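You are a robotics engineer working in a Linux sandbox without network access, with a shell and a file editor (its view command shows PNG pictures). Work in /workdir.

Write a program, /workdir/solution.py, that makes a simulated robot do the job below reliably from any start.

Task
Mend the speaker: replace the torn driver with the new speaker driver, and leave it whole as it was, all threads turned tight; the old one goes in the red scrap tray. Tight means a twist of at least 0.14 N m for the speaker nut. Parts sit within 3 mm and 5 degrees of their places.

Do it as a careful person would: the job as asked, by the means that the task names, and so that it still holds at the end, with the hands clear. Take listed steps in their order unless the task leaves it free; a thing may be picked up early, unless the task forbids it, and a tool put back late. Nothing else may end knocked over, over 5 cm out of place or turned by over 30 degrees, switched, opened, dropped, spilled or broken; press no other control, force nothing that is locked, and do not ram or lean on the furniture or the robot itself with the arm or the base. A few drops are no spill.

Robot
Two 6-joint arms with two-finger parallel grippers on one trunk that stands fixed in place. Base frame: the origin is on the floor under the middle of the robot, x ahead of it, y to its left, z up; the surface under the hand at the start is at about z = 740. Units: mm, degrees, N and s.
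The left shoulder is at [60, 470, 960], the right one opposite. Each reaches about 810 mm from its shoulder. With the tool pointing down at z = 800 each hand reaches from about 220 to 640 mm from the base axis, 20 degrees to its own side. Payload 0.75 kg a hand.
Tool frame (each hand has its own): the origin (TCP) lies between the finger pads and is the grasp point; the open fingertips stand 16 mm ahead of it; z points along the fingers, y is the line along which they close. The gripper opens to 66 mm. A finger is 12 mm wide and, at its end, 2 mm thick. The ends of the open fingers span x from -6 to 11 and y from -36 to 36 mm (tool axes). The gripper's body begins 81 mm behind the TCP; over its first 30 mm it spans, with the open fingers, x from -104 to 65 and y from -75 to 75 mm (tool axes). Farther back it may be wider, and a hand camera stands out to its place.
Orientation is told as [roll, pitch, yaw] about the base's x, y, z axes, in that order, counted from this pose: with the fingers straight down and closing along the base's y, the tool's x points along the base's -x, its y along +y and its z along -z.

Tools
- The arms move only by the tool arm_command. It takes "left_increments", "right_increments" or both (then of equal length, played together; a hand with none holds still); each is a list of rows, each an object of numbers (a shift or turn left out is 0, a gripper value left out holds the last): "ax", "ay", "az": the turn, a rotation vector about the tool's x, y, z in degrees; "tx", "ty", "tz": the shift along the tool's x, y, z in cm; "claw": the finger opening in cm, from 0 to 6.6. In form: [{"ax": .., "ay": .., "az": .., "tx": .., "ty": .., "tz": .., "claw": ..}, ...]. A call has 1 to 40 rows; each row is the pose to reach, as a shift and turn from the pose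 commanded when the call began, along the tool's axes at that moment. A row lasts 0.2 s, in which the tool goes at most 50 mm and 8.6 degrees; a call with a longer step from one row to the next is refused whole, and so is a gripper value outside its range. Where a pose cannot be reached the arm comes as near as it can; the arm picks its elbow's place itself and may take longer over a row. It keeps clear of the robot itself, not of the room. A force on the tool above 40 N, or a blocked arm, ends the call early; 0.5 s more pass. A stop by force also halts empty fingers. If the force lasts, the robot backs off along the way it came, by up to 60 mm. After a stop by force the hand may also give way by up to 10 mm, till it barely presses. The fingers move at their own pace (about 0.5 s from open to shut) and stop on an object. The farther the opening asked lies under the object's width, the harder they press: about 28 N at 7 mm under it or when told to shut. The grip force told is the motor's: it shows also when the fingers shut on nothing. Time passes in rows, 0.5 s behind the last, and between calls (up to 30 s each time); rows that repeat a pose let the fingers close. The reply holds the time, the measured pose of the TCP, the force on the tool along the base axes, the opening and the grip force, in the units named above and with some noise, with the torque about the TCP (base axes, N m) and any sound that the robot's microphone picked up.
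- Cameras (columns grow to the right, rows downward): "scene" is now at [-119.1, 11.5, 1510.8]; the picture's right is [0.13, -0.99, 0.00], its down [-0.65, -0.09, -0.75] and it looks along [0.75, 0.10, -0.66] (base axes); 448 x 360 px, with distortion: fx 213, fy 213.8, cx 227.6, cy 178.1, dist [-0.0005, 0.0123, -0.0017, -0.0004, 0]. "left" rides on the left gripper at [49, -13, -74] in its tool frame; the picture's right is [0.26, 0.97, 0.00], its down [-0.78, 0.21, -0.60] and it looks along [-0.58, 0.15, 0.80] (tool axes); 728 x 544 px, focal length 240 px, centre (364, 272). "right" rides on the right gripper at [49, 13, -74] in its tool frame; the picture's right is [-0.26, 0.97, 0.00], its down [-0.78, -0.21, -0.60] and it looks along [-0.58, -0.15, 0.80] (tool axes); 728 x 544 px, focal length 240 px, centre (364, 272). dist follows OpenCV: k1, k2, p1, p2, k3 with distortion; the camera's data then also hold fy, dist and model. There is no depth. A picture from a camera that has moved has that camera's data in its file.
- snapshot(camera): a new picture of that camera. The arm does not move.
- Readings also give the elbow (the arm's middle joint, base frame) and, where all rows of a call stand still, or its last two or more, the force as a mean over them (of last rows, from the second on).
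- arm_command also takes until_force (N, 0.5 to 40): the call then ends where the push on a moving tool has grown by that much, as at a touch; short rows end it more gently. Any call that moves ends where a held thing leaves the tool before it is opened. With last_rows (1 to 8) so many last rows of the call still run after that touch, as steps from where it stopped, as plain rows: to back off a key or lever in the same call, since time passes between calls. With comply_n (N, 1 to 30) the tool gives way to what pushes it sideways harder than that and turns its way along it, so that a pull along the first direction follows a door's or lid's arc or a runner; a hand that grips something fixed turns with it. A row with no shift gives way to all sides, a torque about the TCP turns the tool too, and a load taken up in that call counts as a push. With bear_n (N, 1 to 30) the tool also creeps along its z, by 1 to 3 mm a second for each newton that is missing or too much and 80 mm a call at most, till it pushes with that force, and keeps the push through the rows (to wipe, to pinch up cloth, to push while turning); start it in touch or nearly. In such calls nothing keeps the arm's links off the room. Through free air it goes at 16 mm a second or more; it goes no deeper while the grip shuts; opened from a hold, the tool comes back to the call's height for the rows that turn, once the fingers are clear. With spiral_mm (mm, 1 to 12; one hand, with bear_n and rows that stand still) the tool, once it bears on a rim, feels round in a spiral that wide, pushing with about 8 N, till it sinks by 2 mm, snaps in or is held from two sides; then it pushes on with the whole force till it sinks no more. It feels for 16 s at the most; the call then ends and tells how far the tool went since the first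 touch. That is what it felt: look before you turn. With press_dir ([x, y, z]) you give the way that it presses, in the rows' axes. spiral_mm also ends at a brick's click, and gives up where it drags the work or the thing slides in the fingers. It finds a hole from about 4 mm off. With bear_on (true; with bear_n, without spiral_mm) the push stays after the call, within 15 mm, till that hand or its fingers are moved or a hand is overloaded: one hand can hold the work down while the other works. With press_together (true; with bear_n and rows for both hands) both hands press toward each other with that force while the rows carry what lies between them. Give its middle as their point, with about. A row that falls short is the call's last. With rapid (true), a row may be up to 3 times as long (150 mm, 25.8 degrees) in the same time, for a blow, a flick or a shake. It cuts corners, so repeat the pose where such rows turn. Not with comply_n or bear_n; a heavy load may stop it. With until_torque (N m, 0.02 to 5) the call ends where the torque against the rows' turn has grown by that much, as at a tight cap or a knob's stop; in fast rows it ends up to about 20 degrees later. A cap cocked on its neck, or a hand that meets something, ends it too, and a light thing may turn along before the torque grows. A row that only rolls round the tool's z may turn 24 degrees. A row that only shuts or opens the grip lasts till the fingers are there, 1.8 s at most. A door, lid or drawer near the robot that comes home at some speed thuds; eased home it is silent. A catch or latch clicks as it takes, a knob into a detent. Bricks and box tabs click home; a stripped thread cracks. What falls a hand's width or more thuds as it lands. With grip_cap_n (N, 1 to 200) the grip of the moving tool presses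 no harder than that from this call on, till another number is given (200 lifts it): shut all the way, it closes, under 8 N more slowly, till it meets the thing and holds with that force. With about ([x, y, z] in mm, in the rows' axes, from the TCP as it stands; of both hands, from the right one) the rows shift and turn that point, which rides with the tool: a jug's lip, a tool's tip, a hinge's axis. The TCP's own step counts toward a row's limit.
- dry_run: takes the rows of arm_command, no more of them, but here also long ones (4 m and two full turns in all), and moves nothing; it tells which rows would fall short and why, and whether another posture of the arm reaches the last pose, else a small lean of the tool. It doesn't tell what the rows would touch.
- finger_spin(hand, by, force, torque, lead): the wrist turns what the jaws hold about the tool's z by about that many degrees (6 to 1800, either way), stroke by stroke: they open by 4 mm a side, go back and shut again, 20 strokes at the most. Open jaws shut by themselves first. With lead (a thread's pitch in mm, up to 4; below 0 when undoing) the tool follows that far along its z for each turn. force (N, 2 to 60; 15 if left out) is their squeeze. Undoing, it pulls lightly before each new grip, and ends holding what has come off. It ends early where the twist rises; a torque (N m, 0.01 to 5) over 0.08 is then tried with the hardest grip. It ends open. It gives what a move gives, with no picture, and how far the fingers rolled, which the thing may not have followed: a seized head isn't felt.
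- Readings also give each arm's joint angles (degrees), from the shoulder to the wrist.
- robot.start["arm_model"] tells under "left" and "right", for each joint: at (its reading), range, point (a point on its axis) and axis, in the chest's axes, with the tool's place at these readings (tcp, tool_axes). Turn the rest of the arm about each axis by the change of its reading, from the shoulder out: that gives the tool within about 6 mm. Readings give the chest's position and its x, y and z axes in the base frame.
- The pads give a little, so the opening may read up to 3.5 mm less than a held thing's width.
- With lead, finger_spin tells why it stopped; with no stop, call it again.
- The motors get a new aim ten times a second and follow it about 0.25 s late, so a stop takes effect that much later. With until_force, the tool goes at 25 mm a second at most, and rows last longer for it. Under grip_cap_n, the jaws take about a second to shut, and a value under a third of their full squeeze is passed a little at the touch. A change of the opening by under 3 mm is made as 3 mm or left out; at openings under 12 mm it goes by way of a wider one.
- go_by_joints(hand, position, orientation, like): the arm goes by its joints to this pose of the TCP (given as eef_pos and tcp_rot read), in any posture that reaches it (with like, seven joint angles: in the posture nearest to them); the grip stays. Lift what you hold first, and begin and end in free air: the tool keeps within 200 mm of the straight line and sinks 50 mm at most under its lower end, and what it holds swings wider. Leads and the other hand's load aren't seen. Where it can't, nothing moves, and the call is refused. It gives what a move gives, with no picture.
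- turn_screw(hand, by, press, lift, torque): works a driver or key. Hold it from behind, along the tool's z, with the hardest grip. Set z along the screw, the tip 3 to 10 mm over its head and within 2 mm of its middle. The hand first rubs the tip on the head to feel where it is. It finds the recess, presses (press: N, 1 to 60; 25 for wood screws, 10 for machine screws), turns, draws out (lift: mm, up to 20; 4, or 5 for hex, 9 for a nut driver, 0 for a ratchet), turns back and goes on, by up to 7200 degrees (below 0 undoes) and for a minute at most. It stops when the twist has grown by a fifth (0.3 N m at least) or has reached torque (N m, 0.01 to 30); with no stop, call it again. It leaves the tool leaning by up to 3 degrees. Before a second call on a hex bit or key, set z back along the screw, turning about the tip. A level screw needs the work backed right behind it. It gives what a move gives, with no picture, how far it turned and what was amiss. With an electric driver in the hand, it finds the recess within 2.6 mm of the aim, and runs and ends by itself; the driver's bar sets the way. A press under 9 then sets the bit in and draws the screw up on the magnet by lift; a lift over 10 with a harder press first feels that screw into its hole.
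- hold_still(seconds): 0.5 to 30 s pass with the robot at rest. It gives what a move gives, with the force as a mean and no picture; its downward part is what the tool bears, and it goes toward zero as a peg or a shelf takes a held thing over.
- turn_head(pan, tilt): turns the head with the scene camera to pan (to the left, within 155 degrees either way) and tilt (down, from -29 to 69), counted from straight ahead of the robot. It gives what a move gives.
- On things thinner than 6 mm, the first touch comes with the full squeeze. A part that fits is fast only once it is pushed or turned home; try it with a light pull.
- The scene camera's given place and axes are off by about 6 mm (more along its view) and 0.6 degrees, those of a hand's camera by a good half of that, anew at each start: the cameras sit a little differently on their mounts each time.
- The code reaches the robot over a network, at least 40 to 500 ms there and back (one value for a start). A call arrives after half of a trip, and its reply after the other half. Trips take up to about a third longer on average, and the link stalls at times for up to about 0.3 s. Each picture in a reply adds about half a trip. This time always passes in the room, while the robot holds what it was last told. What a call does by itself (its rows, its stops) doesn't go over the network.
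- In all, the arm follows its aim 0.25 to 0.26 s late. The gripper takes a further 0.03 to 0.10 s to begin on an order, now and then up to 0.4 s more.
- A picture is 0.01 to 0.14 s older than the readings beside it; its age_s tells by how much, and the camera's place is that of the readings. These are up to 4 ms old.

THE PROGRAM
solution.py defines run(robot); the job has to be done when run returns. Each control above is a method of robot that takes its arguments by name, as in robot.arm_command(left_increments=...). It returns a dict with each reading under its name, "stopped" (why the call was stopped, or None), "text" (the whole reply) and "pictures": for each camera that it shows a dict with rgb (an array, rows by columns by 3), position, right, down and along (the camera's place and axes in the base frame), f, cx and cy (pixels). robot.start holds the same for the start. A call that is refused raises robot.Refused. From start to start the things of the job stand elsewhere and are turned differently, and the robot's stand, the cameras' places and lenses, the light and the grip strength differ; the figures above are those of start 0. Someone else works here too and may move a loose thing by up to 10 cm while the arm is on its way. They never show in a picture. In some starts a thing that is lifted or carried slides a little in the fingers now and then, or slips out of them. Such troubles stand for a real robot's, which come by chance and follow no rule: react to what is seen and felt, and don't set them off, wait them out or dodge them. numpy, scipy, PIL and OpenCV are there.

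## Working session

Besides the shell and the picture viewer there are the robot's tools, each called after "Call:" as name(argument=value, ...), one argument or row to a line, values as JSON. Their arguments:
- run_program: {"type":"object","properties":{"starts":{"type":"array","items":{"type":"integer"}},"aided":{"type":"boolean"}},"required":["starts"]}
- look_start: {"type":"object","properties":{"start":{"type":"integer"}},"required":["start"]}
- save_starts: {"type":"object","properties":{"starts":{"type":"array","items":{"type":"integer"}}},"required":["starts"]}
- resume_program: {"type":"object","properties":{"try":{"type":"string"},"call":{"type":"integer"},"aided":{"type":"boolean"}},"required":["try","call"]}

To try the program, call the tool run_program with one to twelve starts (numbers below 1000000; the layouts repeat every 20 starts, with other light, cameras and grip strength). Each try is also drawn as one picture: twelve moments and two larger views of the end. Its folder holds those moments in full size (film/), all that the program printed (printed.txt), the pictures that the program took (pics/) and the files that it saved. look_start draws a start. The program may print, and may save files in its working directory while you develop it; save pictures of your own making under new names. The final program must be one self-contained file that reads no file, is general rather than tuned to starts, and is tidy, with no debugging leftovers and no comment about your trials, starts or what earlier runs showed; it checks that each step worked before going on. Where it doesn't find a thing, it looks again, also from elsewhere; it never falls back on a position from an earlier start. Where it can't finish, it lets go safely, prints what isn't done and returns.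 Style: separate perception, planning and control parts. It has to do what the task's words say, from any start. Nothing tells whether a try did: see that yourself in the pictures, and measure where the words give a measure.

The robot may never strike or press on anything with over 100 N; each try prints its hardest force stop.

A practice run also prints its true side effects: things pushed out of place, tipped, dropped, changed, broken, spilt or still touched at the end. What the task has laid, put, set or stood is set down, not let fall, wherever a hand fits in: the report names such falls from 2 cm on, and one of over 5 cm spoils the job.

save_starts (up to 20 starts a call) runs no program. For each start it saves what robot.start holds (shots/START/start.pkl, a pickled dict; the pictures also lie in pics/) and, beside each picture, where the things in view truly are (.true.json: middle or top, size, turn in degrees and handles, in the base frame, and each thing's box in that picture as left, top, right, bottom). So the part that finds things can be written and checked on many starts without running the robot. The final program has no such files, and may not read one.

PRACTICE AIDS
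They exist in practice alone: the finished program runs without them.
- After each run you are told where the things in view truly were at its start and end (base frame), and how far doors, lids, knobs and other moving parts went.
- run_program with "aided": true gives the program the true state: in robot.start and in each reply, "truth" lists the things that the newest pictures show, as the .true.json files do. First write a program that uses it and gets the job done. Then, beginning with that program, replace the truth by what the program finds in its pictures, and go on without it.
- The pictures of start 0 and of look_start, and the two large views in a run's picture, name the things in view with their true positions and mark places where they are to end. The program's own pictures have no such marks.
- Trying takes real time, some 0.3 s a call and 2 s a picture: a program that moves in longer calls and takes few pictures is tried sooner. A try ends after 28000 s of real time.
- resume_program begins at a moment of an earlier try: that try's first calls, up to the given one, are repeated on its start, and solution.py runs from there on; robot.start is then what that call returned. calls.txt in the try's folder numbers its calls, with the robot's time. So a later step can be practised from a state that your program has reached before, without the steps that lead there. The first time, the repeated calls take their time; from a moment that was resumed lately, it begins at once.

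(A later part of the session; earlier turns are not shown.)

View /workdir/dev/ends056.png

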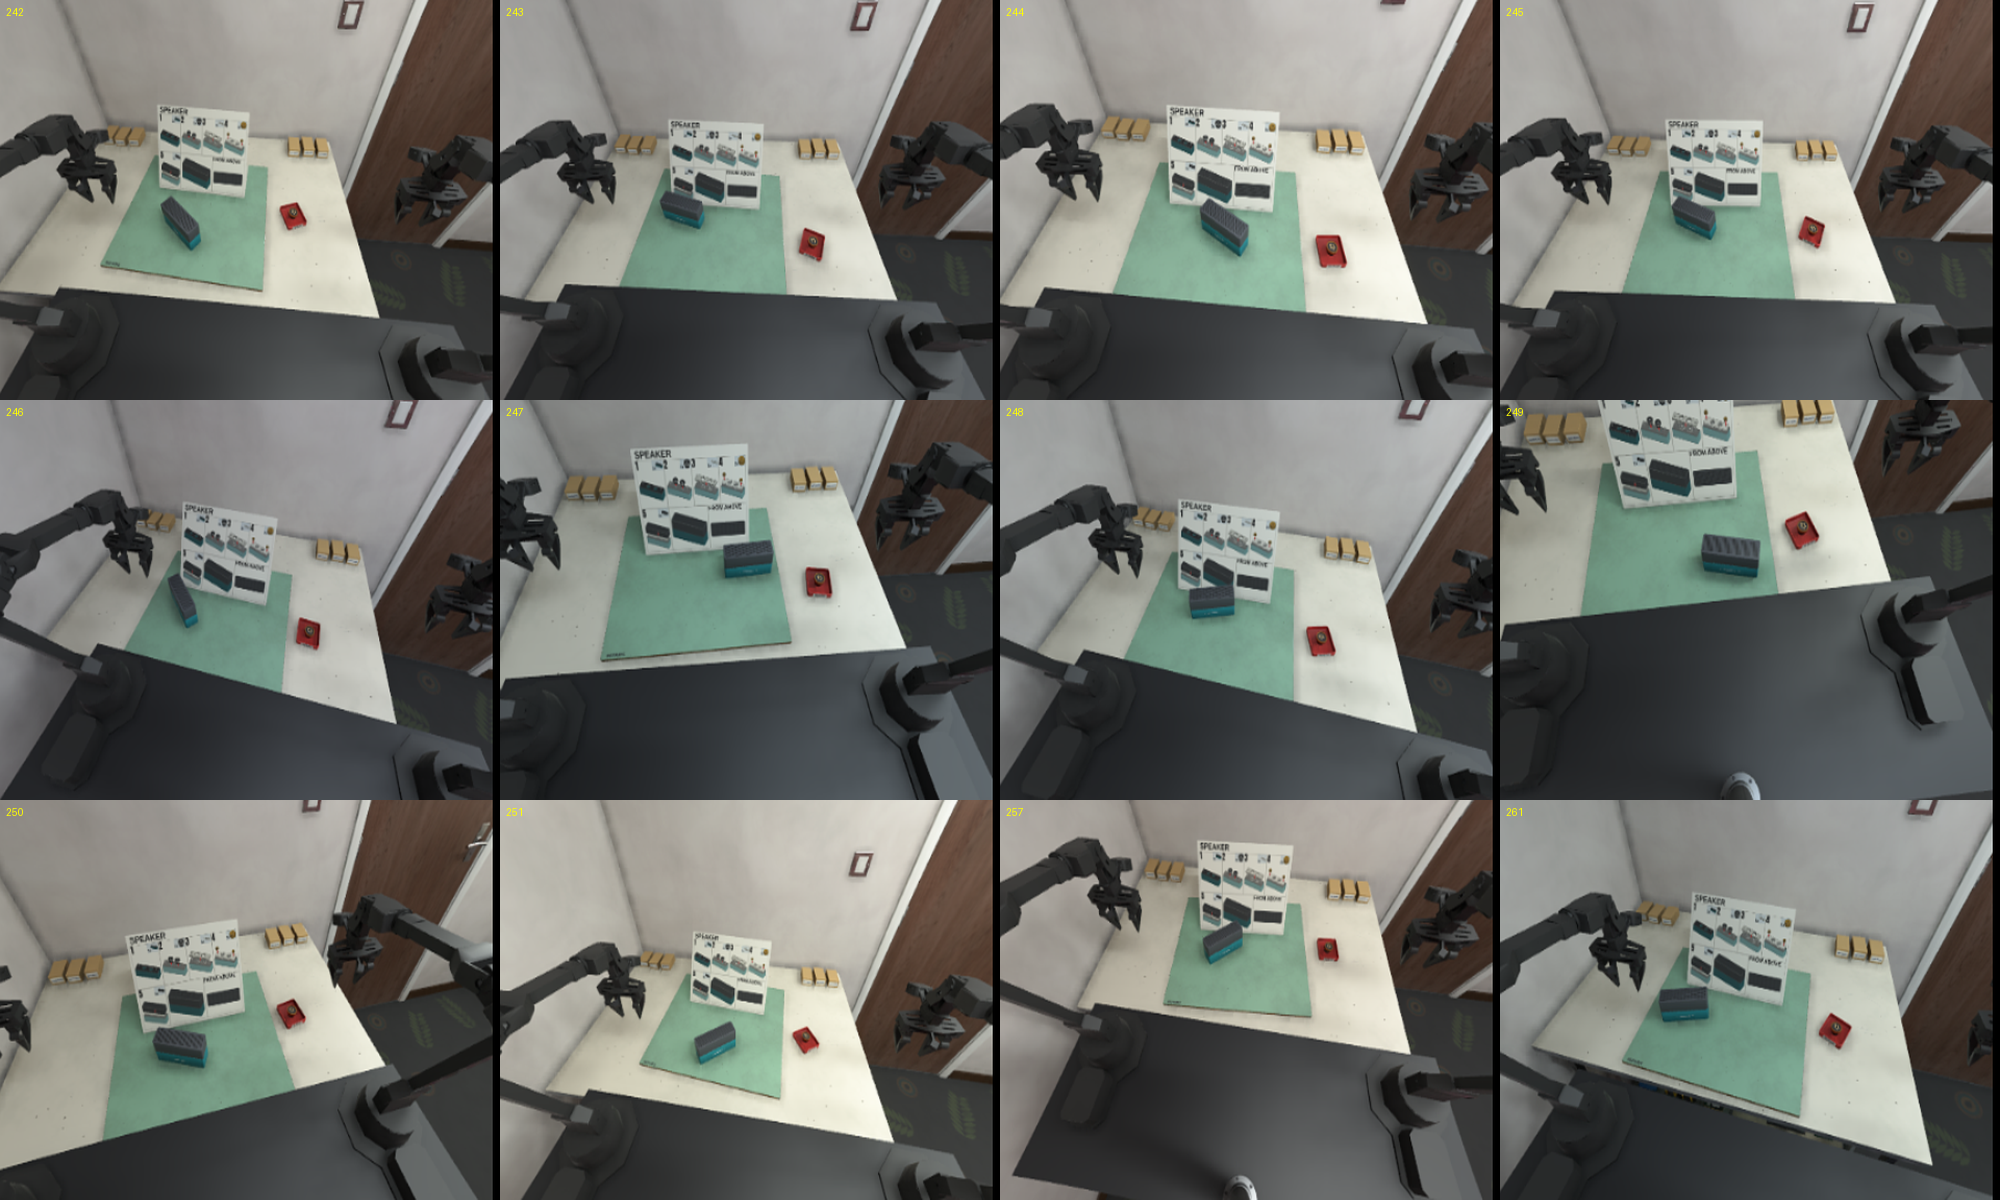

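View /workdir/runs/056_start249/film.png

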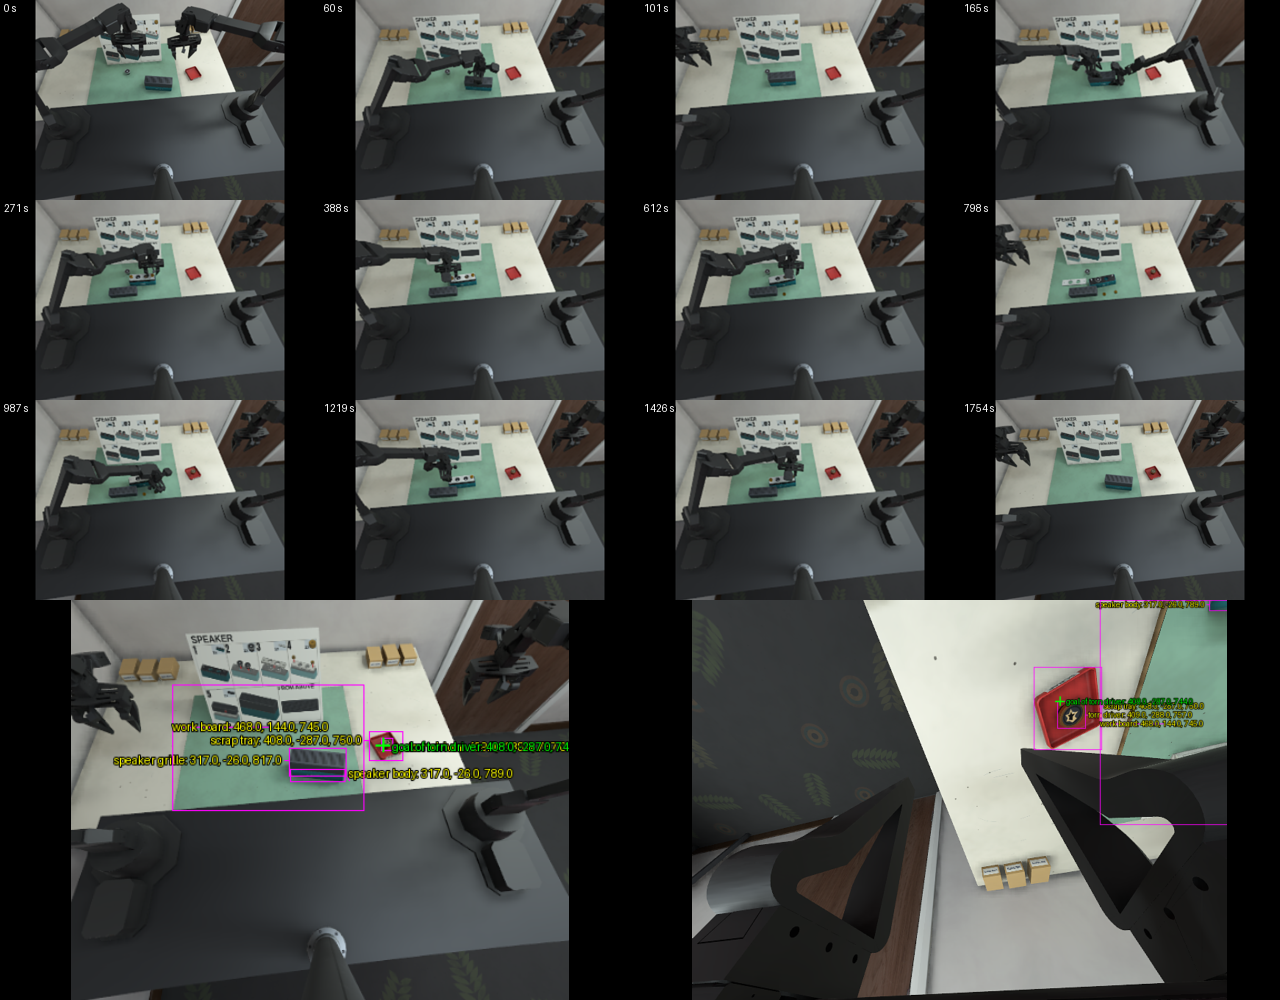

